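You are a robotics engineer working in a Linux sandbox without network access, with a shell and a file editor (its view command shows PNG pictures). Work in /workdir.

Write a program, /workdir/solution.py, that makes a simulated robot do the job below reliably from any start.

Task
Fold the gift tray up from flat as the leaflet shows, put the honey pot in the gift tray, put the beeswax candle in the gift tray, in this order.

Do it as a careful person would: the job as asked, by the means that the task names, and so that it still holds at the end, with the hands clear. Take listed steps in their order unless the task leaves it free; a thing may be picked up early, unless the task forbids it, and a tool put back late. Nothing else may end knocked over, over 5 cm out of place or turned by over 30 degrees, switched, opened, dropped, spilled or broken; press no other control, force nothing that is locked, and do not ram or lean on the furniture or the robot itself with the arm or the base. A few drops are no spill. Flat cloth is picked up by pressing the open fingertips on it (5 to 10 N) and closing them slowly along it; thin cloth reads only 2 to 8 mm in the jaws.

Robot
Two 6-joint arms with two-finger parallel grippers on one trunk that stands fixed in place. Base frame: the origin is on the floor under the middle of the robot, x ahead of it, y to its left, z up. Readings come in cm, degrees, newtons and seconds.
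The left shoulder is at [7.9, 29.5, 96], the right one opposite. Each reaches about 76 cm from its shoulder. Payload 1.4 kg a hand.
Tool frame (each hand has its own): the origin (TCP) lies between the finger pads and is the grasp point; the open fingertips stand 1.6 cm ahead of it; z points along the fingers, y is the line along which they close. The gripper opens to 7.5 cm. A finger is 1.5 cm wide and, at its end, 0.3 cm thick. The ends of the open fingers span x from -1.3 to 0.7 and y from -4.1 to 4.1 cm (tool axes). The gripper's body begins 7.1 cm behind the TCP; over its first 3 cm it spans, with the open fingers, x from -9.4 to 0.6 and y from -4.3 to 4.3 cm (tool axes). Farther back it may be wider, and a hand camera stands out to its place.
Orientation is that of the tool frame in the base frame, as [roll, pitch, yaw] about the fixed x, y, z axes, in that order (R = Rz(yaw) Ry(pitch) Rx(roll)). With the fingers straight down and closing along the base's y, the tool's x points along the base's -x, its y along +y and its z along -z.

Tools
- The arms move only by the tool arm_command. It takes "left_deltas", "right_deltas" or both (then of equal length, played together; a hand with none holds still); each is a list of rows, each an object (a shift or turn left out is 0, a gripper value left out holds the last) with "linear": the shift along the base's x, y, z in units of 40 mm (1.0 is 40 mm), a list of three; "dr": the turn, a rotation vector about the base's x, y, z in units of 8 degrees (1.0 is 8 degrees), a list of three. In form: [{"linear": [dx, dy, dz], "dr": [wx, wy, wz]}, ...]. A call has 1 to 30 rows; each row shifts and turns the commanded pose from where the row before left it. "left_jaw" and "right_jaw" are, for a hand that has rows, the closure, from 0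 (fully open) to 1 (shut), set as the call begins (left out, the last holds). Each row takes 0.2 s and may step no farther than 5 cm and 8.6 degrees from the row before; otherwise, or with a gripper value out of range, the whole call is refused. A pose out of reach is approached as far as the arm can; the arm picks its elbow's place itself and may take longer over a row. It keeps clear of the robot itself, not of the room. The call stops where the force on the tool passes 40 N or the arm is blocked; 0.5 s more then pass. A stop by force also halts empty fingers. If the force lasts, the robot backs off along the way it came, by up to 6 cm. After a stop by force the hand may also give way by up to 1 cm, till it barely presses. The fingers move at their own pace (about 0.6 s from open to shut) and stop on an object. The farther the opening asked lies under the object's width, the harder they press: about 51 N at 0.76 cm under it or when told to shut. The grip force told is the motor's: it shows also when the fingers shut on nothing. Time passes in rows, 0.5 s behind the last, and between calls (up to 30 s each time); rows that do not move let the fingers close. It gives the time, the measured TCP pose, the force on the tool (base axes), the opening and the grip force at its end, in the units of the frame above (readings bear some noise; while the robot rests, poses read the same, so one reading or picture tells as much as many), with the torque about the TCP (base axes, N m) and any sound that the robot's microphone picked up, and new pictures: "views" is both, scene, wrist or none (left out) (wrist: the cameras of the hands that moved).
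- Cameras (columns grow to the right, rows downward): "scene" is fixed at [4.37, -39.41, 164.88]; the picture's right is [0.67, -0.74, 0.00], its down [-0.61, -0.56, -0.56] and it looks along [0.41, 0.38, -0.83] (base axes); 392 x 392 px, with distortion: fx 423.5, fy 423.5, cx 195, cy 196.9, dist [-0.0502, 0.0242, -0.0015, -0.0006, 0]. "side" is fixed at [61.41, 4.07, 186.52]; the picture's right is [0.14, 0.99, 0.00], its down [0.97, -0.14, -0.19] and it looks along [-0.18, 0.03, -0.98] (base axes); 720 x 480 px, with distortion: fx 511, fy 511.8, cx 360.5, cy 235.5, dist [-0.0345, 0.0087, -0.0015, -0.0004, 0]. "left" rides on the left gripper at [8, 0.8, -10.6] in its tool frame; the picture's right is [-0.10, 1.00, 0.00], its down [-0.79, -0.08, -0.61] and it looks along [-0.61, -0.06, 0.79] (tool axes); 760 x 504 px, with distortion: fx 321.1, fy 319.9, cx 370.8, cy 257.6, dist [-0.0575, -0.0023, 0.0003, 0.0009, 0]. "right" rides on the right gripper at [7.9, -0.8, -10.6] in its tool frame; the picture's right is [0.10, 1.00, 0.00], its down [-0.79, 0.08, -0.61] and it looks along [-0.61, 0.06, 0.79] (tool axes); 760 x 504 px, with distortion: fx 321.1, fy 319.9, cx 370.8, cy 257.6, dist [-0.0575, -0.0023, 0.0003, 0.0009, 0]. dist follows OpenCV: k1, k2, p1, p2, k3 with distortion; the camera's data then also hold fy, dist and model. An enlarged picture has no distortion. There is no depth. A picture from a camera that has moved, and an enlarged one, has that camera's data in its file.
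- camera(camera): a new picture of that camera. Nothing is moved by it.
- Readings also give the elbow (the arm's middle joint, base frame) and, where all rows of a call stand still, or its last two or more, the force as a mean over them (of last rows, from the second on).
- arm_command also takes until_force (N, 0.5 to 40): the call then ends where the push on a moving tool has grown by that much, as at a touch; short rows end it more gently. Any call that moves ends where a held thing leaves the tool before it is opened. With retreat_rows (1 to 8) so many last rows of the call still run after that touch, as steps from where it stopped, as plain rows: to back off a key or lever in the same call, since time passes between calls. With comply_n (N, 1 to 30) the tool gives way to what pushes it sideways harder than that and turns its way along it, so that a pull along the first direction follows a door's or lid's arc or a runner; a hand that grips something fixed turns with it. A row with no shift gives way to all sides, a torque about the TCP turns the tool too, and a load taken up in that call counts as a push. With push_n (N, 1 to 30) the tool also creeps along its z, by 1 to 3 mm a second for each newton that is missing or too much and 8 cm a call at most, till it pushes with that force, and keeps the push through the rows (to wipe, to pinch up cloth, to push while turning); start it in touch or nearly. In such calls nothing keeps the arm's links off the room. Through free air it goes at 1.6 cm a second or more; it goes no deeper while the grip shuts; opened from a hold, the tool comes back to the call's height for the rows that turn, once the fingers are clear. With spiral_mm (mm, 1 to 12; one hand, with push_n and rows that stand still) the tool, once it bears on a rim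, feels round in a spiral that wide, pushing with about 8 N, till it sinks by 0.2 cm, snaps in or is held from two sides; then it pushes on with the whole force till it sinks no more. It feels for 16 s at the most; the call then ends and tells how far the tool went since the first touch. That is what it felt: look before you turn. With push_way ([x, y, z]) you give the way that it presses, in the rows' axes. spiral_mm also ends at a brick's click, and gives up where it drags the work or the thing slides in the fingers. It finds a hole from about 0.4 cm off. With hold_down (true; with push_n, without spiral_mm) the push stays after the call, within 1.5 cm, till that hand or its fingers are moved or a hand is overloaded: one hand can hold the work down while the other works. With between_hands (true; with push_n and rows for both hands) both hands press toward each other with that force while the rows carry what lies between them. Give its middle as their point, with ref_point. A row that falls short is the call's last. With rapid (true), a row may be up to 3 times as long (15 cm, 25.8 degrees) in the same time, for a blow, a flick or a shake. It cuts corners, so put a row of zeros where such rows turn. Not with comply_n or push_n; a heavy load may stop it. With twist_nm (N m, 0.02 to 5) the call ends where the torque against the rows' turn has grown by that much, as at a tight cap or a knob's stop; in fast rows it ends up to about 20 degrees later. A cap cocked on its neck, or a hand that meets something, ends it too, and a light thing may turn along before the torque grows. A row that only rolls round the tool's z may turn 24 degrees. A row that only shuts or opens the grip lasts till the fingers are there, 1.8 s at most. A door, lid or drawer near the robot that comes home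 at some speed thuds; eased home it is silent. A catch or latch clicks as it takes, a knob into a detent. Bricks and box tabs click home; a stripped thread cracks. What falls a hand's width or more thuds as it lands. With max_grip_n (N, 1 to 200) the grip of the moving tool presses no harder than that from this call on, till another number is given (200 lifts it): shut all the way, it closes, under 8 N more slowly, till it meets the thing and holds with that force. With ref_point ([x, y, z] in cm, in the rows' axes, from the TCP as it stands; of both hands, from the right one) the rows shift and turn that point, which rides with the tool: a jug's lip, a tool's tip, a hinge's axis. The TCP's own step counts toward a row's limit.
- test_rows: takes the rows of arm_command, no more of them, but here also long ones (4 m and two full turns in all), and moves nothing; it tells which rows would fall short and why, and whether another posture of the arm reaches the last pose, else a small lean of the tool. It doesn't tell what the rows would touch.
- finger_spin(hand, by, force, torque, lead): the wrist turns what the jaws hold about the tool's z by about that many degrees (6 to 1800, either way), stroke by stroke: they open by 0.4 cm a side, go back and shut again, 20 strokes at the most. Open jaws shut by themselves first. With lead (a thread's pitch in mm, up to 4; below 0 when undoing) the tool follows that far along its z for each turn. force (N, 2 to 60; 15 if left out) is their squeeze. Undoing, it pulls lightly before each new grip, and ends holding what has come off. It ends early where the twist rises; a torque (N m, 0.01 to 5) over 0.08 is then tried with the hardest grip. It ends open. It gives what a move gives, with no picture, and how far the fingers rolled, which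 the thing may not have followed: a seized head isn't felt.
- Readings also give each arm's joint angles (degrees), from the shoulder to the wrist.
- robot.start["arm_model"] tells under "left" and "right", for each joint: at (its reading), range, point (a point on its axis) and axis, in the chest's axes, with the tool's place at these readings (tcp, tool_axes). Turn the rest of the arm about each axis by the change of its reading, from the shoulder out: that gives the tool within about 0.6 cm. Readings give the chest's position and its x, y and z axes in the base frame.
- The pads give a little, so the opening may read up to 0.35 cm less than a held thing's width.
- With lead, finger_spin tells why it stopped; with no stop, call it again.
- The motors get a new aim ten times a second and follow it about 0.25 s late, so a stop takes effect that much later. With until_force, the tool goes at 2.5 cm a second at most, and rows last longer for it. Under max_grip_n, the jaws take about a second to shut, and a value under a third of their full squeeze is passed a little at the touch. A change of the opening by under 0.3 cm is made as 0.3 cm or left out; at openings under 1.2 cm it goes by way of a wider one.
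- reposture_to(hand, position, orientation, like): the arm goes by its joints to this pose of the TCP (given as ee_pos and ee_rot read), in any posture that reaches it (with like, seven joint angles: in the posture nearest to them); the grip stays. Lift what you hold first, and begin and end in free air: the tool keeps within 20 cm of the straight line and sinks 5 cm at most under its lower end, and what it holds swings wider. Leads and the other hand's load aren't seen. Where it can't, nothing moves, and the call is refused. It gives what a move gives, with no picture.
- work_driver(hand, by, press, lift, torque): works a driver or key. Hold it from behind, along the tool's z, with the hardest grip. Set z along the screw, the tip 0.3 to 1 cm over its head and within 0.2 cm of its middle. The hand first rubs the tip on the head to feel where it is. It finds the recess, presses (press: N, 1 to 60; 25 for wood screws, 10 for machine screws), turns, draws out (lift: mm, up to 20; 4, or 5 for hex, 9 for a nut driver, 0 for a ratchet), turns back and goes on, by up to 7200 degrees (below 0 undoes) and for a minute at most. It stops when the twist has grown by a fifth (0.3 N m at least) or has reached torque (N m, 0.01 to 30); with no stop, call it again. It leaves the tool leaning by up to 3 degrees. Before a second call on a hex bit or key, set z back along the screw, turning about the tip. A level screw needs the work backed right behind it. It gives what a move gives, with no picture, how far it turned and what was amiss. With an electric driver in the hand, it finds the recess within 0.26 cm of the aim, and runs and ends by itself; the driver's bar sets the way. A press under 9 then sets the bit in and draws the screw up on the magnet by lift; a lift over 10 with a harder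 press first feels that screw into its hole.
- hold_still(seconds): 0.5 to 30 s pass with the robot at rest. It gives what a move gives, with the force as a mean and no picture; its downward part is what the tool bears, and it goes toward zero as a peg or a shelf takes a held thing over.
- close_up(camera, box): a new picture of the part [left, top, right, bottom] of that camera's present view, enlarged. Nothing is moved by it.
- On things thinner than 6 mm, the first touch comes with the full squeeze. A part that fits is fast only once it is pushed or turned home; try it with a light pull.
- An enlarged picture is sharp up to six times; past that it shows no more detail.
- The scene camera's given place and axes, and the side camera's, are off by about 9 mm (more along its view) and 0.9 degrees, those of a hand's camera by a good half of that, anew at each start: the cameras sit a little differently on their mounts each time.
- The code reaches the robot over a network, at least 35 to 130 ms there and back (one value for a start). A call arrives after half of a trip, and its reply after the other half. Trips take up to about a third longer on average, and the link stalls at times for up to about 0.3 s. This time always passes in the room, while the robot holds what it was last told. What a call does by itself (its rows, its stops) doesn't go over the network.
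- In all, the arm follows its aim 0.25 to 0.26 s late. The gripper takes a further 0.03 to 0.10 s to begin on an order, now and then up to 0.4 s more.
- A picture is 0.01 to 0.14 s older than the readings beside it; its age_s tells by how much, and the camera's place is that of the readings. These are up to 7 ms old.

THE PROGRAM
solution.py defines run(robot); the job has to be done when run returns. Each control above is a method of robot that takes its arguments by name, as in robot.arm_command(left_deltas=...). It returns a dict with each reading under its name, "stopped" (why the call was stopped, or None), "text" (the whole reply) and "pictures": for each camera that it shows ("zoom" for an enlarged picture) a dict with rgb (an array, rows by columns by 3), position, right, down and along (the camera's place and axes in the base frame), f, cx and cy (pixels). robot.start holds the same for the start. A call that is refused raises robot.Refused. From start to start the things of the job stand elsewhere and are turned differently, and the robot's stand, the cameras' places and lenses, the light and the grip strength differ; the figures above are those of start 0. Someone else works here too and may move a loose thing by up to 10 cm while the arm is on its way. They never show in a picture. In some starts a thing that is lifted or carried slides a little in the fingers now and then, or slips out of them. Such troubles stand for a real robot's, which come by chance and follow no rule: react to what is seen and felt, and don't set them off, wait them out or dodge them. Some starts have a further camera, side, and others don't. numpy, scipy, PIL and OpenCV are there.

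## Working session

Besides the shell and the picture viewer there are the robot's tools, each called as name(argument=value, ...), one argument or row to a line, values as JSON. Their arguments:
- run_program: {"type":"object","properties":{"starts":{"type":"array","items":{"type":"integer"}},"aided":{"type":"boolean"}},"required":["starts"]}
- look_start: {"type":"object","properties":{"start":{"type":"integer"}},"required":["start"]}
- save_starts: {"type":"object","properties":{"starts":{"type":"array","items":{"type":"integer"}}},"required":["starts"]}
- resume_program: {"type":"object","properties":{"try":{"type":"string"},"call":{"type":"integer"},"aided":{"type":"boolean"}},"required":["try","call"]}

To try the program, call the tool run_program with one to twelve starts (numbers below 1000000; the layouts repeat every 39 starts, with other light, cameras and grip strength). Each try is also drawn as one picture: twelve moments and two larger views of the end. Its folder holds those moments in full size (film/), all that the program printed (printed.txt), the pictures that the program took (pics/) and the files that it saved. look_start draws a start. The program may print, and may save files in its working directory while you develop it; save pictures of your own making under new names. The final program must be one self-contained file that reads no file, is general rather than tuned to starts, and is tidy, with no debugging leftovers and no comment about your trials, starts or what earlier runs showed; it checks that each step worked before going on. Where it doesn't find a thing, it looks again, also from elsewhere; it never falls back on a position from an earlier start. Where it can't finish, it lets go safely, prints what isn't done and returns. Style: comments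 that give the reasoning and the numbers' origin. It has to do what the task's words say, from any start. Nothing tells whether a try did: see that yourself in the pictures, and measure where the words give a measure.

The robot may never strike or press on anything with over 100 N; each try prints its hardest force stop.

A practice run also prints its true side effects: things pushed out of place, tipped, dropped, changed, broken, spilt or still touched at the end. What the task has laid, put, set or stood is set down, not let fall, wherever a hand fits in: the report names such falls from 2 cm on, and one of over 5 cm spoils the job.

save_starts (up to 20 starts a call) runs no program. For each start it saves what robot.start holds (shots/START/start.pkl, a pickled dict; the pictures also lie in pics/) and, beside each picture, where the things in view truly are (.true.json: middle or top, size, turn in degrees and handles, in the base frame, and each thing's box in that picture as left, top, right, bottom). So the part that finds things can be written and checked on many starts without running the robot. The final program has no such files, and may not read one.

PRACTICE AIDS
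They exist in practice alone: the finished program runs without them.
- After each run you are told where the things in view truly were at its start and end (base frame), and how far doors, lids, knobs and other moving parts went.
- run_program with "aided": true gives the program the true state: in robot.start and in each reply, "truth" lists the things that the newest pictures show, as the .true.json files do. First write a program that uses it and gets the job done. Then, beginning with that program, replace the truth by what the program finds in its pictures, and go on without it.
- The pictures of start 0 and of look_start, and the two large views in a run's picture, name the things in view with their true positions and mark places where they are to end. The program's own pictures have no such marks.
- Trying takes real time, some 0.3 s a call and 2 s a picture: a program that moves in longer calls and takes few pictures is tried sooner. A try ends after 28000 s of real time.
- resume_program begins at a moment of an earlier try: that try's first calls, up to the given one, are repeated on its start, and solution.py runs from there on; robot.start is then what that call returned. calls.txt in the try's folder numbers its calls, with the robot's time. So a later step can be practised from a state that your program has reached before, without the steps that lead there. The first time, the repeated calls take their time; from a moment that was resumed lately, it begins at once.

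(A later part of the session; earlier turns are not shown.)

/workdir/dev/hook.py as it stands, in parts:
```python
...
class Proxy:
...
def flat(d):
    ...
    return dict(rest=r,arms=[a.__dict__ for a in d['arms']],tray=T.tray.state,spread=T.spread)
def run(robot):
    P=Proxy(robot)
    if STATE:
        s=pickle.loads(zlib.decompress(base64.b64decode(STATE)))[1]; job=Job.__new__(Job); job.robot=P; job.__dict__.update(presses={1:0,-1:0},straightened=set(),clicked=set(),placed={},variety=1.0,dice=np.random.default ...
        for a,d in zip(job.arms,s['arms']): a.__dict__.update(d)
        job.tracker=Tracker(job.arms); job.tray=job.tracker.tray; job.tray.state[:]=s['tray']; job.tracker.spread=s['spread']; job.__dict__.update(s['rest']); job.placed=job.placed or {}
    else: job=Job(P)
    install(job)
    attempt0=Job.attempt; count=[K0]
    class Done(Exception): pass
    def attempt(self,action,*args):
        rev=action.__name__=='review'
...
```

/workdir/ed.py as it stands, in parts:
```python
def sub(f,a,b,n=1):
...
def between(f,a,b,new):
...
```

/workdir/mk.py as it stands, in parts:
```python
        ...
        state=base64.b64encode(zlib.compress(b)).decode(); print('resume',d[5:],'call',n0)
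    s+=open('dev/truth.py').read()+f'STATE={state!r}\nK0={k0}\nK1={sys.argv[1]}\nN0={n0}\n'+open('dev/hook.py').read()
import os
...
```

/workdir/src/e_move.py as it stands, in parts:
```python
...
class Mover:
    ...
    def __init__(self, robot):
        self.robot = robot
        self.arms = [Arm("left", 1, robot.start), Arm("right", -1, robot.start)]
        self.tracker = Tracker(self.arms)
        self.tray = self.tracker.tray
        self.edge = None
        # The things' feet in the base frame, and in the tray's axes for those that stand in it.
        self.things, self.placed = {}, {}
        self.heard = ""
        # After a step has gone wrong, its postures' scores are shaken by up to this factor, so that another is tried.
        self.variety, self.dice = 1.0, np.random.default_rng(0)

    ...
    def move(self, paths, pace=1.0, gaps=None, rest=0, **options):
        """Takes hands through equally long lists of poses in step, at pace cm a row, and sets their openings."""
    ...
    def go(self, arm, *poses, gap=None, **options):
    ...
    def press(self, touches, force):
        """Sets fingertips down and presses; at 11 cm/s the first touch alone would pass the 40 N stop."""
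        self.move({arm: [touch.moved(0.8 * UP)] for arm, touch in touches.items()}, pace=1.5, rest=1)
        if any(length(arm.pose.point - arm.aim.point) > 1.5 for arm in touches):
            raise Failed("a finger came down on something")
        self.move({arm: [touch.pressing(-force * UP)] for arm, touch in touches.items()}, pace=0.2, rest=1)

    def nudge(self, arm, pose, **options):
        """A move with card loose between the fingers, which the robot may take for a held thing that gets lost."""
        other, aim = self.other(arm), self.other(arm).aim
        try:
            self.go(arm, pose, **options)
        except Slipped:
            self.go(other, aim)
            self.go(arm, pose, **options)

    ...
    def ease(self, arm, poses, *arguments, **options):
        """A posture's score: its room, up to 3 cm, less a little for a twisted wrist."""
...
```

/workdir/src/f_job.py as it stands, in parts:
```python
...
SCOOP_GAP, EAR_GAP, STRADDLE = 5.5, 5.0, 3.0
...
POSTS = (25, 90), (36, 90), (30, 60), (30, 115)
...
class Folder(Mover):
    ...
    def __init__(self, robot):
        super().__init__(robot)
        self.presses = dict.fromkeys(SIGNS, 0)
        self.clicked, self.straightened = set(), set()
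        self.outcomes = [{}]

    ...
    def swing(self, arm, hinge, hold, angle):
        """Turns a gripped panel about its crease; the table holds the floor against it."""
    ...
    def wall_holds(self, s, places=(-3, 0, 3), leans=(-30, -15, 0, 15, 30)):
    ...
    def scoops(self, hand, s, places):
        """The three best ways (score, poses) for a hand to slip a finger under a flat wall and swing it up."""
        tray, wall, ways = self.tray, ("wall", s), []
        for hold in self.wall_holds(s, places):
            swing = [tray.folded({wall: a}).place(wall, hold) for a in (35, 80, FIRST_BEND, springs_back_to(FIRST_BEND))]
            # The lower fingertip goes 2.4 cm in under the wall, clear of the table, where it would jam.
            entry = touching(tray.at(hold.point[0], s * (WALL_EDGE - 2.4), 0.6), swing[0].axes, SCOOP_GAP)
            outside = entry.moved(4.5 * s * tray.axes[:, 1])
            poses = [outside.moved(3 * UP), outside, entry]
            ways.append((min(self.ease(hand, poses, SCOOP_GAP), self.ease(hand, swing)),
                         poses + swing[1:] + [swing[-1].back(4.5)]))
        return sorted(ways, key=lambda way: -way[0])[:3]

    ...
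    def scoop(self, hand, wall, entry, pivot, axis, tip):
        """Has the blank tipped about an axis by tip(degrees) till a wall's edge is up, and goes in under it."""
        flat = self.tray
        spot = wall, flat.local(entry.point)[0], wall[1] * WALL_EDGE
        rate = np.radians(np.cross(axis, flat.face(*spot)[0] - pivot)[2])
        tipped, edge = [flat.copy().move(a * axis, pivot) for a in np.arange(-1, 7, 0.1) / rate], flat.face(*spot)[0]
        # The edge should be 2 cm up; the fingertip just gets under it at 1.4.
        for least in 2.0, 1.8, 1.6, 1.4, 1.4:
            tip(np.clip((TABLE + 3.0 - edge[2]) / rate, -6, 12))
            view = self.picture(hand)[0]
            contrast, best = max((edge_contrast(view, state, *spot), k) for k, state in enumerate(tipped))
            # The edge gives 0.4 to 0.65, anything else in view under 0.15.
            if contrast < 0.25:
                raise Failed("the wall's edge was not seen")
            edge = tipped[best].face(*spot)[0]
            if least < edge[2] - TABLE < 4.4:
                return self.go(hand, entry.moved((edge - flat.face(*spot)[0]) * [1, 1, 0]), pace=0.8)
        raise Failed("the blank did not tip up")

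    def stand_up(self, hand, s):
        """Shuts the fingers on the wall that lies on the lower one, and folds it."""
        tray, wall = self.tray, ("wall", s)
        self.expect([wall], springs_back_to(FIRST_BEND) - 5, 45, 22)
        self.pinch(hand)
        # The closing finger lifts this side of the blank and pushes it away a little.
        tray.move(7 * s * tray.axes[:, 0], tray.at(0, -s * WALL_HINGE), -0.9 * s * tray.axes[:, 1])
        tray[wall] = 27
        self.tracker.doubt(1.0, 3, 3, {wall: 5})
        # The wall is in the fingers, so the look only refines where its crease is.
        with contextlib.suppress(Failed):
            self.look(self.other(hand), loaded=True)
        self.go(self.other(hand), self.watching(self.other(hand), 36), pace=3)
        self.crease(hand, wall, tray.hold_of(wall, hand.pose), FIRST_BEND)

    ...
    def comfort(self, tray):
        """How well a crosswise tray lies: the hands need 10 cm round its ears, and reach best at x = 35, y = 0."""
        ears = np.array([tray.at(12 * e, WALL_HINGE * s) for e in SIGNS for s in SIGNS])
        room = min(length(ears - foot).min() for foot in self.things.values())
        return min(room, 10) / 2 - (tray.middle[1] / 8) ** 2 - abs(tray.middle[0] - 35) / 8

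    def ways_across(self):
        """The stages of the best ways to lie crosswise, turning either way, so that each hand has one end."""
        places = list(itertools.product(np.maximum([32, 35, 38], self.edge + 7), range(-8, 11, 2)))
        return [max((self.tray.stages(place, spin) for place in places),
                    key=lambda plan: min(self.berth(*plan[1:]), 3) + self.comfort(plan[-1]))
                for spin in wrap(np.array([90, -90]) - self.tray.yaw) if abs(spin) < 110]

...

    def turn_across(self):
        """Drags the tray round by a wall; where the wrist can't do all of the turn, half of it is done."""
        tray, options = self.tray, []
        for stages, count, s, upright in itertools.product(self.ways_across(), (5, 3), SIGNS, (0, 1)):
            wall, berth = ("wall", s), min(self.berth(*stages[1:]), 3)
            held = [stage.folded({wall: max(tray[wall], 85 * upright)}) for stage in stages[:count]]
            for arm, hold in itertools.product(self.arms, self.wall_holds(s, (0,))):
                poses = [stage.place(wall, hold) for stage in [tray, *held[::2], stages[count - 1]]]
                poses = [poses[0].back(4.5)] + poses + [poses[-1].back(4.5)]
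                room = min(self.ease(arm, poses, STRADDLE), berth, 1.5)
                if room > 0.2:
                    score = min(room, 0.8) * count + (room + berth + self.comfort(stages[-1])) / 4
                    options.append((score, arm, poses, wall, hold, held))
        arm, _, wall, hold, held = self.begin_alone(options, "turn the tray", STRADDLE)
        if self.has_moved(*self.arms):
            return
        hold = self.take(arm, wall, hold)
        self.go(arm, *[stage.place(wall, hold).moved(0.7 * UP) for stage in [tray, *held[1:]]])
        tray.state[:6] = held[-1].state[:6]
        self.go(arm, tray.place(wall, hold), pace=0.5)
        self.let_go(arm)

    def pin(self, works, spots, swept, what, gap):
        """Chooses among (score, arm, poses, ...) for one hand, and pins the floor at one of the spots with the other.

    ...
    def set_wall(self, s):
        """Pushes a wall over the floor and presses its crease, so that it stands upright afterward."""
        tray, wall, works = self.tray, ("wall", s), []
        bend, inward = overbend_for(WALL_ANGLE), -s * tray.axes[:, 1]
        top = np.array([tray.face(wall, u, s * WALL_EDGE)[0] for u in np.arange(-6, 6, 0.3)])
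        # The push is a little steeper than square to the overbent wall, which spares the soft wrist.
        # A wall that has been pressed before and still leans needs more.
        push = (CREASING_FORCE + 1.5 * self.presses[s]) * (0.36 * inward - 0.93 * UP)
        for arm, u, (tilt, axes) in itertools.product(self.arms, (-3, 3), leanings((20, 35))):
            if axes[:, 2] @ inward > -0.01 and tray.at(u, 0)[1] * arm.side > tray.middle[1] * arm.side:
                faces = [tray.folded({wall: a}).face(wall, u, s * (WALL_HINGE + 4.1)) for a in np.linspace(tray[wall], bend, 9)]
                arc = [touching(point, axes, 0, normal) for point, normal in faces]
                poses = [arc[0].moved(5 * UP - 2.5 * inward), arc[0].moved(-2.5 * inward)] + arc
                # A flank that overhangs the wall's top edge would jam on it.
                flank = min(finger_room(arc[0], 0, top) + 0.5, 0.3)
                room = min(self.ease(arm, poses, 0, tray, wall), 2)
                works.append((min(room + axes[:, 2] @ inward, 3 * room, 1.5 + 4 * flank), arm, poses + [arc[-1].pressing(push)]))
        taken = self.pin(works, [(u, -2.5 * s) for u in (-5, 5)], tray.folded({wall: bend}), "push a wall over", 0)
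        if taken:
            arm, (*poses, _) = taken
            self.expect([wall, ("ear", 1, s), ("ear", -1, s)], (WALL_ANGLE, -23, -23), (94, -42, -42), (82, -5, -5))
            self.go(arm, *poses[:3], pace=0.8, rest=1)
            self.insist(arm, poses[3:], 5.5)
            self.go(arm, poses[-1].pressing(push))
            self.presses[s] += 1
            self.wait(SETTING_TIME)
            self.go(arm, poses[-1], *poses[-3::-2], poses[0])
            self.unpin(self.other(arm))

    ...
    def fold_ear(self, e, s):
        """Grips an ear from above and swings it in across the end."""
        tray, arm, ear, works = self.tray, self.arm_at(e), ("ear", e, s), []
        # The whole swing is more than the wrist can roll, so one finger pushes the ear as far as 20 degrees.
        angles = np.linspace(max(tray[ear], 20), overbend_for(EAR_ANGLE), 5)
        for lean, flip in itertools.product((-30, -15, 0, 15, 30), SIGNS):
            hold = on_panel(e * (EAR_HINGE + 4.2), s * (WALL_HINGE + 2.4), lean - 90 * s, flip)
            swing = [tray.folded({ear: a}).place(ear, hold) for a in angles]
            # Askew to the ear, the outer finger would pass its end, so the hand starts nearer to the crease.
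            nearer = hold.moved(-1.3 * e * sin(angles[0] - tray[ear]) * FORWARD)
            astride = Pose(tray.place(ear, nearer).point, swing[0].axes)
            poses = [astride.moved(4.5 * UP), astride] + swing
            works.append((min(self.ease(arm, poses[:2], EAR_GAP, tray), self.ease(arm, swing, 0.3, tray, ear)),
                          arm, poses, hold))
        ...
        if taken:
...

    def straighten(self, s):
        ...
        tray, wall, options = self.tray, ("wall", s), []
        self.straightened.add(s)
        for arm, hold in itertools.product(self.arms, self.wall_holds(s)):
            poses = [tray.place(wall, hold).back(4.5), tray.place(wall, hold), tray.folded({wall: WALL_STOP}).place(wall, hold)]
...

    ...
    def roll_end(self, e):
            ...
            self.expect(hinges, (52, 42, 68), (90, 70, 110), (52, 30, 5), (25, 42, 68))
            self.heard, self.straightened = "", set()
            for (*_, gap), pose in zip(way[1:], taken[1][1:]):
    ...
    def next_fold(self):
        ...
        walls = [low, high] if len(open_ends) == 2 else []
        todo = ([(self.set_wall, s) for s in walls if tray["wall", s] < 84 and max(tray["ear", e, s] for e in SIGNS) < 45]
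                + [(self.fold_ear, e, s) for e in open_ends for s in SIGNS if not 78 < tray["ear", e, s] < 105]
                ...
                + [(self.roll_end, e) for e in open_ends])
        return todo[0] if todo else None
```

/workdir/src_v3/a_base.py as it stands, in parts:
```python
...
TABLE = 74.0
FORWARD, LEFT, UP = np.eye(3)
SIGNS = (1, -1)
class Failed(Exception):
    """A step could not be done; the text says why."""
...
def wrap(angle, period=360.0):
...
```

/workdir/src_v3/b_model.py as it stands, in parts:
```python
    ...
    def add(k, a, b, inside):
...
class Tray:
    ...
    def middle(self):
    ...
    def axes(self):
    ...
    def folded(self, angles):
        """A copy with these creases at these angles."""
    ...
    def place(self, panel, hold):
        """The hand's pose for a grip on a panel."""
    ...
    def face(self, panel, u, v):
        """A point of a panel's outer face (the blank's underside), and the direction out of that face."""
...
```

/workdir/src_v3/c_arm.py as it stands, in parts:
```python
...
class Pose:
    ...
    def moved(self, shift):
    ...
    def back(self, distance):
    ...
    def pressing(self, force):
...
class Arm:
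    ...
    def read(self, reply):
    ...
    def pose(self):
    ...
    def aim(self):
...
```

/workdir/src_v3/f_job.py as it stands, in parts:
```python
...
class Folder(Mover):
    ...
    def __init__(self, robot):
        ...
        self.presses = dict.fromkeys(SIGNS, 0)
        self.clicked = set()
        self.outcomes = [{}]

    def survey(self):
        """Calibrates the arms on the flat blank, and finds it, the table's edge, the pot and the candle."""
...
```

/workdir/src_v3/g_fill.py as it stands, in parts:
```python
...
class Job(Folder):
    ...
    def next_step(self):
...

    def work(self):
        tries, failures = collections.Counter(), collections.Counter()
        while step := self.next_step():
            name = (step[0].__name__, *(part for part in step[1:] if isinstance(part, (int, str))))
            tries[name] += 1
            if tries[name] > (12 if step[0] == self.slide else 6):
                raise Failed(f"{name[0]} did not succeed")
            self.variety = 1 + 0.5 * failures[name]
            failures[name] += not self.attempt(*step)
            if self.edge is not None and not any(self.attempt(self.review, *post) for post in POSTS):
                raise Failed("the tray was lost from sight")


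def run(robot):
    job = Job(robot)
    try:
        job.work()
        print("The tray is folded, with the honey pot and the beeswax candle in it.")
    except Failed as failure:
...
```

```bash
cd /workdir && cat > /tmp/e.py <<'EOF'
exec(open('/workdir/ed.py').read())
F='src/f_job.py'
sub(F,'"""The three best ways (score, poses) for','"""The eight best ways (score, poses) for')
sub(F,'return sorted(ways, key=lambda way: -way[0])[:3]','return sorted(ways, key=lambda way: -way[0])[:8]')
sub(F,'''                return self.go(hand, entry.moved((edge - flat.face(*spot)[0]) * [1, 1, 0]), pace=0.8)
''','''                # The higher the edge, the farther the finger can keep from the table.
                shift = (edge - flat.face(*spot)[0]) * [1, 1, 0] + np.clip((edge[2] - TABLE - 1.8) / 2, 0, 0.7) * UP
                return self.go(hand, hand.aim.moved(shift * UP), entry.moved(shift), pace=0.7)
''')
sub(F,'tray.move(7 * s * tray.axes[:, 0]','tray.move(9 * s * tray.axes[:, 0]')
sub(F,'reach best at x = 35, y = 0','reach best at x = 37, y = 0')
sub(F,'abs(tray.middle[0] - 35) / 8','abs(tray.middle[0] - 37) / 8')
sub(F,'np.maximum([32, 35, 38], self.edge + 7)','np.maximum([33, 35, 37, 39], self.edge + 7)')
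sub(F,'''            self.go(arm, poses[-1].pressing(push))
''','''            # The sideways part comes first, or the finger would slide down the still steep wall.
            self.go(arm, poses[-1].pressing(push * [1, 1, 0.35]), poses[-1].pressing(push))
''')
sub(F,'''            poses = [astride.moved(4.5 * UP), astride] + swing
            works.append((min(self.ease(arm, poses[:2], EAR_GAP, tray), self.ease(arm, swing, 0.3, tray, ear)),''','''            poses = [astride.moved(4.5 * UP), astride, *swing, swing[2].back(4.5)]
            works.append((min(self.ease(arm, poses[:2], EAR_GAP, tray), self.ease(arm, poses[2:], 0.3, tray, ear)),''')
between(F,'    def turn_across(self):','        arm, _, wall, hold, held = self.begin_alone','''    def turn_across(self):
        self.drag(self.ways_across())

    def shift_tray(self):
        """Drags the tray a little way, for a step that does not succeed where it lies."""
        tray = self.tray
        x = tray.middle[0] + (3 if tray.middle[0] < max(38, self.edge + 10) else -3)
        self.drag([tray.stages([x, tray.middle[1] + y], -wrap(tray.yaw, 90)) for y in (-2, 0, 2)])

    def drag(self, ways):
        """Drags the tray by a wall through one of these lists of stages; through half of it if the wrist can't do more."""
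        tray, options = self.tray, []
        standing = [s for s in SIGNS if tray["wall", s] > 40]
        for stages, count, s, upright in itertools.product(ways, (5, 3), standing, (0, 1)):
            wall, berth = ("wall", s), min(self.berth(*stages[1:]), 3)
            held = [stage.folded({wall: max(tray[wall], 85 * upright)}) for stage in stages[:count]]
            for arm, hold in itertools.product(self.arms, self.wall_holds(s, (0,))):
                poses = [stage.place(wall, hold) for stage in [tray, *held[::2], stages[count - 1]]]
                poses = [poses[0].back(4.5)] + poses + [poses[-1].back(4.5)]
                room = min(self.ease(arm, poses, STRADDLE), berth, 1.5)
                if room > 0.2:
                    score = min(room, 0.8) * count + (room + berth + max(self.comfort(stages[-1]), -2)) / 4
                    options.append((score, arm, poses, wall, hold, held))
''')
sub(F,'"turn the tray", STRADDLE','"drag the tray", STRADDLE')
sub(F,'        self.straightened.add(s)\n','')
sub(F,'self.heard, self.straightened = "", set()','self.heard = ""')
sub(F,'        self.clicked, self.straightened = set(), set()\n','        self.clicked = set()\n        # How often each step, as (name, arguments...), has been begun.\n        self.tries = collections.Counter()\n')
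between(F,'        todo = ([(self.set_wall, s)','        return todo[0]','''        rolls = sum(self.tries["roll_end", e] for e in SIGNS)
        # An ear a few degrees short is folded once more, but is no reason to give up.
        ears = [(e, s) for e in open_ends for s in SIGNS
                if not (83 if self.tries["fold_ear", e, s] < 2 else 76) < tray["ear", e, s] < 105]
        todo = ([(self.set_wall, s) for s in walls if tray["wall", s] < 84 and max(tray["ear", e, s] for e in SIGNS) < 45]
                + [(self.fold_ear, *ear) for ear in ears]
                + [(self.raise_end, e) for e in open_ends if tray["outer", e] < 27]
                + [(self.straighten, s) for s in walls if tray["wall", s] < 85 and self.tries["straighten", s] <= rolls]
                + [(self.roll_end, e) for e in open_ends])
''')
E='src/e_move.py'
between(E,'        self.move({arm: [touch.pressing(-force * UP)]','    def nudge','''        # What an arm has sagged aside is made up, and the force only grows once the finger is down.
        touches = {arm: touch.moved((arm.aim.point - arm.pose.point) * [1, 1, 0]) for arm, touch in touches.items()}
        self.move({arm: [touch, touch.pressing(-force * UP)] for arm, touch in touches.items()}, pace=0.2, rest=1)

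''')
G='src/g_fill.py'
between(G,'    def work(self):','def run(robot)','''    def work(self):
        failures = collections.Counter()
        while step := self.next_step():
            name = (step[0].__name__, *(part for part in step[1:] if isinstance(part, (int, str))))
            self.tries[name] += 1
            if self.tries[name] > (14 if step[0] == self.slide else 8):
                raise Failed(f"{name[0]} did not succeed")
            self.variety = 1 + 0.5 * failures[name]
            if failures[name] % 3 == 2 and max(self.tray["wall", s] for s in SIGNS) > 40:
                self.attempt(self.shift_tray)
                failures[name] += 1
            else:
                failures[name] += not self.attempt(*step)
            if self.edge is not None and not any(self.attempt(self.review, *post) for post in POSTS):
                raise Failed("the tray was lost from sight")


''')
sub('dev/hook.py',"straightened=set(),","tries=collections.Counter(),")
EOF
python3 /tmp/e.py; ./dry.sh 60 | awk '{print}' | cut -c1-170 | sed -n '1~3p'; python3 mk.py 45 060_start44 5
```

```text
0 e29 (36,6) ok | slide 2.5 s2.9 s2.2 t3.4 d4.6 d6.2 p2.6 p2.5 f2.1 f0.9 f2.2 f1.1 r2.0 r1.6 r0.8 r0.8 p2.8 p1.9 | 579s cpu 20s
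3 e22 (37,0) ok | slide 3.6 s3.2 s2.2 t3.5 d4.8 d6.4 p2.6 p2.5 f2.1 f0.9 f2.2 f1.1 r1.8 r2.0 r0.8 r0.8 p2.8 p1.9 | 575s cpu 22s
6 e32 (39,0) ok | slide 3.1 s3.0 s2.2 t3.5 d4.7 d6.3 p2.6 p2.5 f2.2 f1.0 f2.2 f1.1 r1.6 r1.6 r0.8 r0.8 p2.4 p1.9 | 584s cpu 20s
9 e24 (37,0) ok | slide 3.3 s3.1 s2.2 t3.5 d4.8 d6.4 p2.6 p2.5 f2.2 f1.0 f2.2 f1.1 r2.0 r1.7 r0.8 r0.8 p2.8 p1.9 | 578s cpu 22s
12 e27 (37,0) ok | slide 3.7 s3.1 s2.2 t3.5 d4.8 d6.4 p2.6 p2.5 f2.2 f1.0 f2.2 f1.1 r2.0 r2.0 r0.8 r0.8 p2.8 p1.9 | 579s cpu 21s
15 e29 (37,0) ok | slide 2.9 s2.8 s2.2 t3.5 d4.8 d6.4 p2.6 p2.5 f2.2 f1.0 f2.2 f1.1 r1.8 r2.0 r0.8 r0.8 p2.6 p1.9 | 580s cpu 22s
18 e33 (40,0) ok | slide 3.0 s2.9 s2.2 t3.5 d4.7 d6.3 p3.0 p2.5 f2.2 f1.0 f2.2 f1.0 r1.6 r1.7 r0.8 r0.8 p2.7 p1.9 | 585s cpu 20s
21 e23 (37,0) ok | slide 3.6 s3.2 s2.2 t3.5 d4.8 d6.4 p2.6 p2.5 f2.2 f1.0 f2.2 f1.1 r2.0 r2.0 r0.8 r0.8 p2.8 p1.9 | 577s cpu 21s
24 e34 (40,0) ok | slide 3.3 s3.1 s2.2 t3.4 d4.7 d6.3 p3.0 p2.5 f2.2 f1.0 f2.2 f1.1 r1.6 r1.6 r0.8 r0.8 p2.4 p1.9 | 577s cpu 19s
27 e24 (33,2) ok | slide 3.6 s2.9 s2.2 t3.1 d5.5 p2.6 p2.5 f2.1 f0.9 f2.2 f1.1 r2.0 r1.6 r0.8 r0.8 p2.8 p1.9 | 568s cpu 21s
30 e28 (37,0) ok | slide 3.3 s3.0 s2.2 t3.5 d4.8 d6.4 p2.6 p2.5 f2.2 f1.0 f2.2 f1.1 r1.8 r2.0 r0.8 r0.8 p2.7 p1.9 | 584s cpu 21s
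33 e25 (37,2) ok | slide 3.7 s2.8 s2.2 t3.5 d4.8 d6.4 p2.6 p2.5 f2.1 f0.9 f2.2 f1.1 r2.0 r1.6 r0.8 r0.8 p2.8 p1.9 | 583s cpu 22s
36 e22 (37,0) ok | slide 2.9 s3.4 s3.1 s2.2 t3.5 d4.8 d6.4 p2.6 p2.5 f2.2 f1.0 f2.2 f1.1 r1.8 r1.9 r0.8 r0.8 p2.8 p1.9 | 597s cpu 21s
resume 060_start44 call 104
```

resume_program(
  try="060_start44",
  call=104,
  aided=true,
)

```text
start 44: the program ran to its end; ended at 799 s after 374 calls; force stops 0; side effects: none; picture: runs/061_start44/film.png
truly, at the start (base frame, cm): gift tray middle [32.2, 11.4, 74.1], turned -67.0 degrees; honey pot middle [39.8, 35.5, 77.2], turned -59.0 degrees; gift tray inside top [32.6, 11.6, 74.3], turned -67.0 degrees; beeswax candle middle [39.9, -23.2, 76.7], turned -86.0 degrees; gift tray right front ear middle [29.1, -1.9, 74.1], turned to -0.0 degrees (shut 90.0, open 0.0); gift tray right wall top middle [37.9, -1.9, 74.1], turned to -0.0 degrees (shut 90.0, open 0.0); gift tray right inner wall middle [39.1, -4.6, 74.1], turned to -0.0 degrees (shut 90.0, open 0.0); gift tray right outer wall middle [36.8, 0.9, 74.1], turned to 0.0 degrees (shut 90.0, open 0.0); gift tray front wall middle [24.6, 8.1, 74.1], turned to -0.0 degrees (shut 90.0, open 0.0); gift tray right back ear middle [44.1, 4.6, 74.1], turned to -0.0 degrees (shut 90.0, open 0.0); gift tray left inner wall middle [25.3, 27.4, 74.1], turned to -0.0 degrees (shut 90.0, open 0.0); gift tray back wall middle [39.8, 14.7, 74.1], turned to -0.0 degrees (shut 90.0, open 0.0); gift tray left front ear middle [20.4, 18.3, 74.1], turned to -0.0 degrees (shut 90.0, open 0.0); gift tray left wall top middle [26.5, 24.7, 74.1], turned to -0.0 degrees (shut 90.0, open 0.0); gift tray left outer wall middle [27.7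, 22.0, 74.1], turned to 0.0 degrees (shut 90.0, open 0.0); gift tray left back ear middle [35.4, 24.7, 74.1], turned to 0.0 degrees (shut 90.0, open 0.0)
truly, at the end (base frame, cm): gift tray middle [38.1, 3.9, 74.1], turned 90.0 degrees; honey pot middle [38.3, 7.3, 77.5], turned -59.0 degrees; gift tray inside top [37.7, 3.9, 74.3], turned 90.0 degrees; beeswax candle middle [38.4, 0.6, 77.0], turned -87.0 degrees; gift tray right wall top middle [38.2, 12.4, 79.5], turned to 87.7 degrees (shut 90.0, open 0.0); gift tray left wall top middle [38.1, -4.7, 79.5], turned to 87.2 degrees (shut 90.0, open 0.0); gift tray right outer wall middle [38.2, 12.7, 76.8], turned to 89.5 degrees (shut 90.0, open 0.0); gift tray left outer wall middle [38.1, -5.0, 76.8], turned to 89.5 degrees (shut 90.0, open 0.0); gift tray right inner wall middle [38.2, 12.0, 76.9], turned to 91.5 degrees (shut 90.0, open 0.0); gift tray left inner wall middle [38.1, -4.3, 76.9], turned to 92.0 degrees (shut 90.0, open 0.0); gift tray right back ear middle [35.0, 12.4, 76.7], turned to 89.5 degrees (shut 90.0, open 0.0); gift tray left back ear middle [34.9, -4.6, 76.7], turned to 89.5 degrees (shut 90.0, open 0.0); gift tray right front ear middle [41.4, 12.4, 76.7], turned to 89.5 degrees (shut 90.0, open 0.0); gift tray left front ear middle [41.3, -4.7, 76.7], turned to 89.5 degrees (shut 90.0, open 0.0); gift tray back wall middle [32.4, 3.9, 76.8], turned to 89.4 degrees (shut 90.0, open 0.0); gift tray front wall middle [43.8, 3.8, 76.8], turned to 89.4 degrees (shut 90.0, open 0.0)
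truly, parts that move: gift tray right front ear turns from 90 (shut) to 0 (open) degrees: -0 at the start, -31 to 150.8 on the way, 89.5 at the end; gift tray right wall top turns from 90 (shut) to 0 (open) degrees: -0 at the start, -0 to 99.7 on the way, 87.7 at the end; gift tray right inner wall turns from 90 (shut) to 0 (open) degrees: -0 at the start, -0 to 110.5 on the way, 91.5 at the end; gift tray right outer wall turns from 90 (shut) to 0 (open) degrees: 0 at the start, -0.1 to 90.5 on the way, 89.5 at the end; gift tray front wall turns from 90 (shut) to 0 (open) degrees: -0 at the start, -0.1 to 147.6 on the way, 89.4 at the end; gift tray right back ear turns from 90 (shut) to 0 (open) degrees: -0 at the start, -33.5 to 155.3 on the way, 89.5 at the end; gift tray left inner wall turns from 90 (shut) to 0 (open) degrees: -0 at the start, -0 to 107.6 on the way, 92 at the end; gift tray back wall turns from 90 (shut) to 0 (open) degrees: -0 at the start, -0 to 148.3 on the way, 89.4 at the end
finished after 23 steps
```

```bash
cd /workdir; ./sum.sh 061 | cut -c1-190; grep -h "choose\|press:\|set_wall:" runs/061*/out.txt | cut -c1-140 | head -60
```

```text
## 061_start44
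5@104 second_wall -1  W62/64 | W63/64
6@133 turn_across  (33.1,1.7) y43.3 W62/62 | W62/63
7@146 turn_across  (37.2,4.0) y89.8 W60/61 | W61/63
8@159 set_wall 1  W87/56 E-13/-13/1/1 | W87/58 E-14/-14/1/1
9@182 set_wall -1  W87/83 E-13/-13/-9/-9 | W87/85 E-14/-14/-8/-8
10@205 set_wall -1  W86/86 E-13/-13/-12/-15 | W87/88 E-14/-14/-10/-13
11@228 fold_ear 1 1  E87/-12/-13/-15 | E90/-14/-10/-13
12@246 fold_ear 1 -1  E88/-12/87/-15 | E90/-14/88/-13
13@264 fold_ear -1 1  E88/90/87/-14 | E90/90/87/-13
14@282 fold_ear -1 -1  E88/90/87/77 | E90/90/87/79
15@300 turn_across  (37.1,4.2) y90.3 W86/82 | W86/84
16@313 fold_ear -1 -1  E88/90/87/88 | E90/90/87/92
17@331 raise_end 1  E89/90/87/88 O33/2/1/0/-1/2 | E89/90/87/92 O33/1/1/0/0/0
18@348 raise_end -1  E88/90/87/88 O32/2/1/31/0/2 | E89/90/87/91 O32/1/1/31/1/1
19@364 roll_end 1 click (37.4,3.8) y90.2 W88/88 O89/90/90/30/1/4 | W88/88 O89/88/91/31/1/1
20@400 roll_end -1 click (37.5,3.8) y90.2 W89/89 O89/90/90/88/90/90 | W89/89 O90/88/92/90/87/92
21@436 put_in honey pot 
22@457 put_in beeswax candle 
FINISHED
   choose tip the blank up 480 best 1.4 took 0.7 [] r cam170 tilt27 way51 l cam-168 tilt35 way-90
   choose drag the tray 22 best 4.7 took 4.7 [('wall', 1)] l cam-151 tilt40 way-97 r cam168 tilt35 way90
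   choose drag the tray 22 best 6.3 took 6.3 [('wall', 1)] l cam83 tilt32 way-29 r cam168 tilt35 way90
   choose push a wall over 2958 best 2.7 took 2.7 [] l cam-135 tilt20 way-45 r cam180 tilt21 way90
164 t203 press:896 r 39.7,-0.8,1.2 off -0.4,0.3,0.1 1° gap 0.0
165 t208 press:901 r 40.2,-1.0,0.4 off -0.1,-0.1,-0.3 1° gap 0.0 F [  0.   0. -11.]
167 t211 set_wall:1531 l 28.7,6.5,3.5 off -0.9,0.1,-0.1 2° gap 0.0
176 t223 set_wall:1534 l 34.5,6.4,2.3 off 0.1,-0.1,-0.2 0° gap 0.0 F [  6.  -0. -17.]
178 t231 set_wall:1537 l 26.2,6.5,8.5 off 0.1,0.1,0.0 0° gap 0.0
   choose push a wall over 2886 best 2.5 took 2.5 [] r cam-141 tilt35 way90 l cam-136 tilt14 way-90
187 t244 press:896 l 34.9,8.2,1.3 off -0.1,0.0,0.1 1° gap 0.0
188 t248 press:901 l 35.0,8.2,0.5 off -0.1,0.2,-0.2 1° gap 0.0 F [  0.   0. -11.]
190 t251 set_wall:1531 r 46.3,0.9,3.7 off 0.1,-0.6,-0.6 1° gap 0.0
199 t263 set_wall:1534 r 40.3,1.2,2.7 off 0.1,-1.2,-0.7 4° gap 0.0 F [ -6.   0. -17.]
201 t272 set_wall:1537 r 48.8,0.8,8.7 off -0.0,0.1,0.5 1° gap 0.0
   choose push a wall over 2934 best 2.5 took 2.5 [] r cam180 tilt35 way90 l cam-135 tilt14 way-120
210 t285 press:896 l 34.7,8.4,1.3 off -0.2,-0.1,0.0 0° gap 0.0
211 t290 press:901 l 34.9,8.5,0.5 off -0.0,0.1,-0.1 1° gap 0.0 F [  0.   0. -11.]
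213 t293 set_wall:1531 r 44.3,0.4,4.0 off -0.2,-0.3,-0.6 1° gap 0.0
222 t306 set_wall:1534 r 40.2,1.1,2.5 off -1.4,-0.3,-0.8 2° gap 0.0 F [ -7.   0. -18.]
224 t314 set_wall:1537 r 46.8,0.3,9.0 off -0.2,0.2,0.3 1° gap 0.0
   choose fold an ear 2184 best 2.2 took 2.2 [] l cam173 tilt11 way173 r cam138 tilt35 way60
233 t328 press:896 r 32.3,-6.1,1.4 off -0.4,-0.2,-0.1 1° gap 0.0
234 t332 press:901 r 32.7,-5.9,0.6 off -0.4,-0.3,-0.4 1° gap 0.0 F [  0.   0. -11.]
   choose fold an ear 1629 best 0.9 took 0.9 [] l cam168 tilt11 way-13 r cam139 tilt28 way90
251 t368 press:896 r 32.3,-6.1,1.5 off -0.3,-0.1,0.0 1° gap 0.0
252 t373 press:901 r 32.6,-6.0,0.7 off -0.2,-0.4,-0.3 2° gap 0.0 F [  0.   0. -11.]
   choose fold an ear 462 best 1.2 took 1.2 [] r cam170 tilt11 way170 l cam177 tilt28 way-120
269 t407 press:896 l 39.1,15.2,1.4 off 0.1,0.0,-0.0 0° gap 0.0
270 t411 press:901 l 39.1,15.2,0.6 off 0.1,0.2,-0.3 1° gap 0.0 F [  0.   0. -11.]
   choose fold an ear 920 best 0.9 took 0.9 [] r cam173 tilt4 way172 l cam178 tilt21 way-120
287 t445 press:896 l 39.1,15.0,1.3 off 0.1,-0.1,0.2 0° gap 0.0
288 t449 press:901 l 38.9,15.1,0.5 off 0.2,0.1,-0.2 1° gap 0.0 F [  0.   0. -11.]
   choose drag the tray 70 best 6.3 took 6.3 [('wall', 1)] l cam88 tilt30 way-83 r cam168 tilt35 way90
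   choose fold an ear 1413 best 1.0 took 1.0 [] r cam155 tilt9 way-51 l cam175 tilt35 way-120
318 t502 press:896 l 38.3,15.5,1.4 off 0.1,0.0,0.2 0° gap 0.0
319 t506 press:901 l 38.2,15.5,0.6 off 0.4,0.2,-0.3 1° gap 0.0 F [  0.   0. -11.]
   choose rock the tray 144 best 2.0 took 2.0 [('wall', 1)] l cam88 tilt45 way-95 r cam168 tilt35 way90
   choose rock the tray 144 best 1.6 took 1.6 [('wall', 1)] r cam-88 tilt57 way95 l cam-166 tilt24 way-72
   choose roll an end 1290 best 0.9 took 0.9 [] l cam-180 tilt0 way0 r cam-85 tilt35 way60
369 t600 press:896 r 36.1,0.7,1.6 off -0.4,-0.2,0.0 1° gap 0.0
370 t604 press:901 r 36.5,0.9,0.8 off -0.6,-0.3,-0.3 1° gap 0.0 F [  0.   0. -11.]
395 t645 press:896 l 37.2,12.2,6.4 off 0.2,0.1,-0.1 0° gap 0.0
396 t651 press:901 l 37.0,12.1,5.6 off 0.3,0.0,-0.1 0° gap 0.0 F [  0.   0. -17.]
   choose roll an end 1334 best 1.0 took 1.0 [] r cam-180 tilt0 way0 l cam85 tilt35 way-60
405 t667 press:896 l 36.2,7.1,1.6 off -0.2,0.2,-0.2 1° gap 0.0
406 t671 press:901 l 36.3,7.0,0.8 off -0.4,0.1,-0.3 1° gap 0.0 F [  0.   0. -11.]
431 t713 press:896 r 37.4,-4.5,6.4 off -0.2,-0.2,0.3 0° gap 0.0
432 t719 press:901 r 37.6,-4.3,5.6 off -0.0,0.2,-0.2 0° gap 0.0 F [  0.   0. -17.]
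   choose put the honey pot in the tray 561 best 2.8 took 2.8 [] l cam100 tilt0 way0 r cam168 tilt35 way90
   choose put the beeswax candle in the tray 572 best 1.9 took 1.9 [] r cam-80 tilt24 way100 l cam-166 tilt24 way-72
```

```bash
cd /workdir && cp -r src src_v4 && wc -l src/* && cat src/a_base.py src/b_model.py
```

```text
    56 src/a_base.py
   177 src/b_model.py
   162 src/c_arm.py
   374 src/d_see.py
   294 src/e_move.py
   643 src/f_job.py
   162 src/g_fill.py
  1868 total
import collections
import contextlib
import copy
import itertools

import cv2
import numpy as np
from scipy import ndimage
from scipy.spatial.transform import Rotation

# Lengths are in cm, angles in degrees, forces in N. TABLE is the top's nominal height: the
# calibration shifts each arm's frame until the flat blank lies at it.
TABLE = 74.0
FORWARD, LEFT, UP = np.eye(3)
SIGNS = (1, -1)


class Failed(Exception):
    """A step could not be done; the text says why."""


class Slipped(Failed):
    """The robot ended a move because what it held has left the fingers."""


def sin(a):
    return np.sin(np.radians(a))


def cos(a):
    return np.cos(np.radians(a))


def angle_of(x, y):
    return np.degrees(np.arctan2(y, x))


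def unit(azimuth):
    return np.array([cos(azimuth), sin(azimuth), 0.0])


def turn(vector):
    """Rotation matrix of a rotation vector in degrees."""
    return cv2.Rodrigues(np.radians(np.asarray(vector, float)))[0]


def turn_vector(matrix):
    return Rotation.from_matrix(matrix).as_rotvec(degrees=True)


def wrap(angle, period=360.0):
    return (angle + period / 2) % period - period / 2


def length(vector):
    return np.linalg.norm(vector, axis=-1)


# ---------------------------------------------------------------- the tray's shape

# The blank as measured flat, in cm from the floor's middle: u runs along it, v across it.
CARD = 0.3
WALL_HINGE, WALL_EDGE = 5.65, 11.0
EAR_HINGE = 8.49
OUTER_HINGE, TOP_HINGE, INNER_HINGE, INNER_EDGE = 8.83, 14.14, 14.81, 20.0
END_HEIGHT = TOP_HINGE - OUTER_HINGE + CARD


def make_panels():
    """name -> (parent, hinge point, hinge axis, outline, cut edges as runs of corners)."""
    floor = [(8.8, 5.65), (-8.8, 5.65), (-8.8, -5.65), (8.8, -5.65)]
    panels = {"floor": (None, None, None, floor, [])}
    for s in SIGNS:
        wall = [(8.58, s * WALL_HINGE), (8.58, s * WALL_EDGE), (-8.58, s * WALL_EDGE), (-8.58, s * WALL_HINGE)]
        panels["wall", s] = ("floor", (0, s * WALL_HINGE), (s, 0), wall, [wall[1:3]])
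        for e in SIGNS:
            ear = [(e * u, s * v) for u, v in ((8.58, 10.78), (11.3, 10.6), (13.8, 9.25), (13.8, 6.35),
                                               (13.45, 6.0), (8.58, 6.0))]
            panels["ear", e, s] = (("wall", s), (e * EAR_HINGE, 0), (0, -e), ear, [ear])
    for e in SIGNS:
        parent = "floor"
        for name, u0, u1, v0, v1 in (("outer", OUTER_HINGE, TOP_HINGE, 5.8, 5.8),
                                     ("top", TOP_HINGE, INNER_HINGE, 5.4, 5.4),
                                     ("inner", INNER_HINGE, INNER_EDGE, 5.35, 5.13)):
            box = [(e * u0, v0), (e * u1, v1), (e * u1, -v1), (e * u0, -v0)]
            cuts = [] if name == "top" else [box[:2], box[2:]]
            if name == "inner":
                cuts += [[(e * u, v0), (e * u, v1)] for u, v0, v1 in (
                    (u1, -1.8, 1.8), (u1, 4.2, 5.1), (u1, -4.2, -5.1), (20.33, 2.2, 3.8), (20.33, -2.2, -3.8))]
            panels[name, e] = (parent, (e * u0, 0), (0, -e), box, cuts)
            parent = (name, e)
    return panels


PANELS = make_panels()
HINGES = [name for name in PANELS if name != "floor"]
RIMS = {name: np.concatenate([np.linspace([*a, 0], [*b, 0], int(length(np.subtract(a, b))) + 1, endpoint=False)
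                              for a, b in zip(outline, outline[1:] + outline[:1])])
        for name, (_, _, _, outline, _) in PANELS.items()}


def make_edge_points(spacing=0.45):
    """Points along every cut edge and floor slot: panel number, place, direction out of the card."""
    number, place, outward = [], [], []

    def add(k, a, b, inside):
        a, b = np.array(a), np.array(b)
        length = np.linalg.norm(b - a)
        normal = np.array([b[1] - a[1], a[0] - b[0]]) / length
        normal *= np.sign(normal @ (a - inside))
        count = int(length / spacing)
        for t in (np.arange(count) + 0.5) / max(count, 1):
            number.append(k)
            place.append([*(a + t * (b - a)), 0.0])
            outward.append([*normal, 0.0])

    for k, (_, _, _, outline, cuts) in enumerate(PANELS.values()):
        for run in cuts:
            for a, b in zip(run, run[1:]):
                add(k, a, b, np.mean(outline, 0))
    for e in SIGNS:
        for s in SIGNS:
            add(0, (e * 8.0, s * 1.9), (e * 8.0, s * 4.1), np.zeros(2))
            add(0, (e * 8.0, s * 1.8), (e * 8.46, s * 1.8), np.zeros(2))
            add(0, (e * 8.0, s * 4.17), (e * 8.46, s * 4.17), np.array([0, s * 9.0]))
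    return np.array(number), np.array(place), np.array(outward)


EDGE_PANEL, EDGE_PLACE, EDGE_OUT = make_edge_points()


class Tray:
    """The tray's state as one vector: middle (3), lean (2), direction of u (1), then each crease's angle."""

    def __init__(self, state):
        self.state = state

    @property
    def middle(self):
        return self.state[:3].copy()

    @property
    def yaw(self):
        return self.state[5]

    @property
    def axes(self):
        return turn([*self.state[3:5], 0]) @ turn(self.yaw * UP)

    def __getitem__(self, hinge):
        return self.state[6 + HINGES.index(hinge)]

    def __setitem__(self, hinge, angle):
        self.state[6 + HINGES.index(hinge)] = angle

    def copy(self):
        return Tray(self.state.copy())

    def at(self, u, v, z=0.0):
        """A point of the base frame; z counts from the floor's underside."""
        return self.state[:3] + self.axes @ [u, v, z]

    def local(self, point):
        return (point - self.state[:3]) @ self.axes

    def move(self, vector=np.zeros(3), about=np.zeros(3), shift=np.zeros(3)):
        """Turns the whole tray about a point, then shifts it."""
        axes = turn(vector) @ self.axes
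        self.state[:3] = about + turn(vector) @ (self.state[:3] - about) + shift
        lean = np.cross(UP, axes[:, 2]) / np.sinc(np.arccos(min(axes[2, 2], 1.0)) / np.pi)
        self.state[3:5] = np.degrees(lean[:2])
        self.state[5] = angle_of(*(turn(-np.degrees(lean)) @ axes)[:2, 0])
        return self

    def lay(self):
        self.state[2:5] = TABLE, 0.0, 0.0
        return self

    def folded(self, angles):
        """A copy with these creases at these angles."""
        tray = self.copy()
        for hinge, angle in angles.items():
            tray[hinge] = angle
        return tray

    def frame(self, panel):
        return [part[1 + HINGES.index(panel)] for part in self.frames()]

    def place(self, panel, hold):
        """The hand's pose for a grip on a panel."""
        rotation, shift = self.frame(panel)
        return Pose(rotation @ hold.point + shift, rotation @ hold.axes)

    def face(self, panel, u, v):
        """A point of a panel's outer face (the blank's underside), and the direction out of that face."""
        rotation, shift = self.frame(panel)
        return rotation @ [u, v, -CARD / 2] + shift, -rotation[:, 2]

    def follow(self, before, poses):
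        """Poses that were planned for the tray in an earlier place, carried along to this one."""
        spin = wrap(self.yaw - before.yaw) * UP
        return [pose.turned(spin, before.middle).moved(self.middle - before.middle) for pose in poses]

    def hold_of(self, panel, pose):
        """The grip that a hand in this pose has on a panel."""
        rotation, shift = self.frame(panel)
        axes = rotation.T @ pose.axes
        return on_panel(*((pose.point - shift) @ rotation)[:2], angle_of(*axes[:2, 2]), np.sign(axes[2, 1]))

    def frames(self):
        """Each panel's rotation and shift, from the flat blank's middle plane into the base frame."""
        frames = {"floor": (self.axes, self.at(0, 0, CARD / 2))}
        for name, angle in zip(HINGES, self.state[6:]):
            parent, point, axis = PANELS[name][:3]
            point, fold = np.array([*point, 0.0]), turn(np.array([*axis, 0.0]) * angle)
            rotation, shift = frames[parent]
            frames[name] = (rotation @ fold, shift + rotation @ (point - fold @ point))
        return np.array([r for r, _ in frames.values()]), np.array([t for _, t in frames.values()])

    def outlines(self):
        """The corners of every panel in the base frame."""
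        return [np.c_[panel[3], np.zeros(len(panel[3]))] @ rotation.T + shift
                for rotation, shift, panel in zip(*self.frames(), PANELS.values())]

    def rim(self, without=None):
        """Points along the panels' outlines."""
        return np.concatenate([RIMS[name] @ rotation.T + shift
                               for name, rotation, shift in zip(PANELS, *self.frames()) if name != without])

    def stages(self, middle, spin):
        """Five states on the way to a place and through a turn about the vertical."""
        shift = np.array([*middle[:2], TABLE]) - self.middle
        return [self.copy().move(part * spin * UP, self.middle, part * shift) for part in np.linspace(0, 1, 5)]
```

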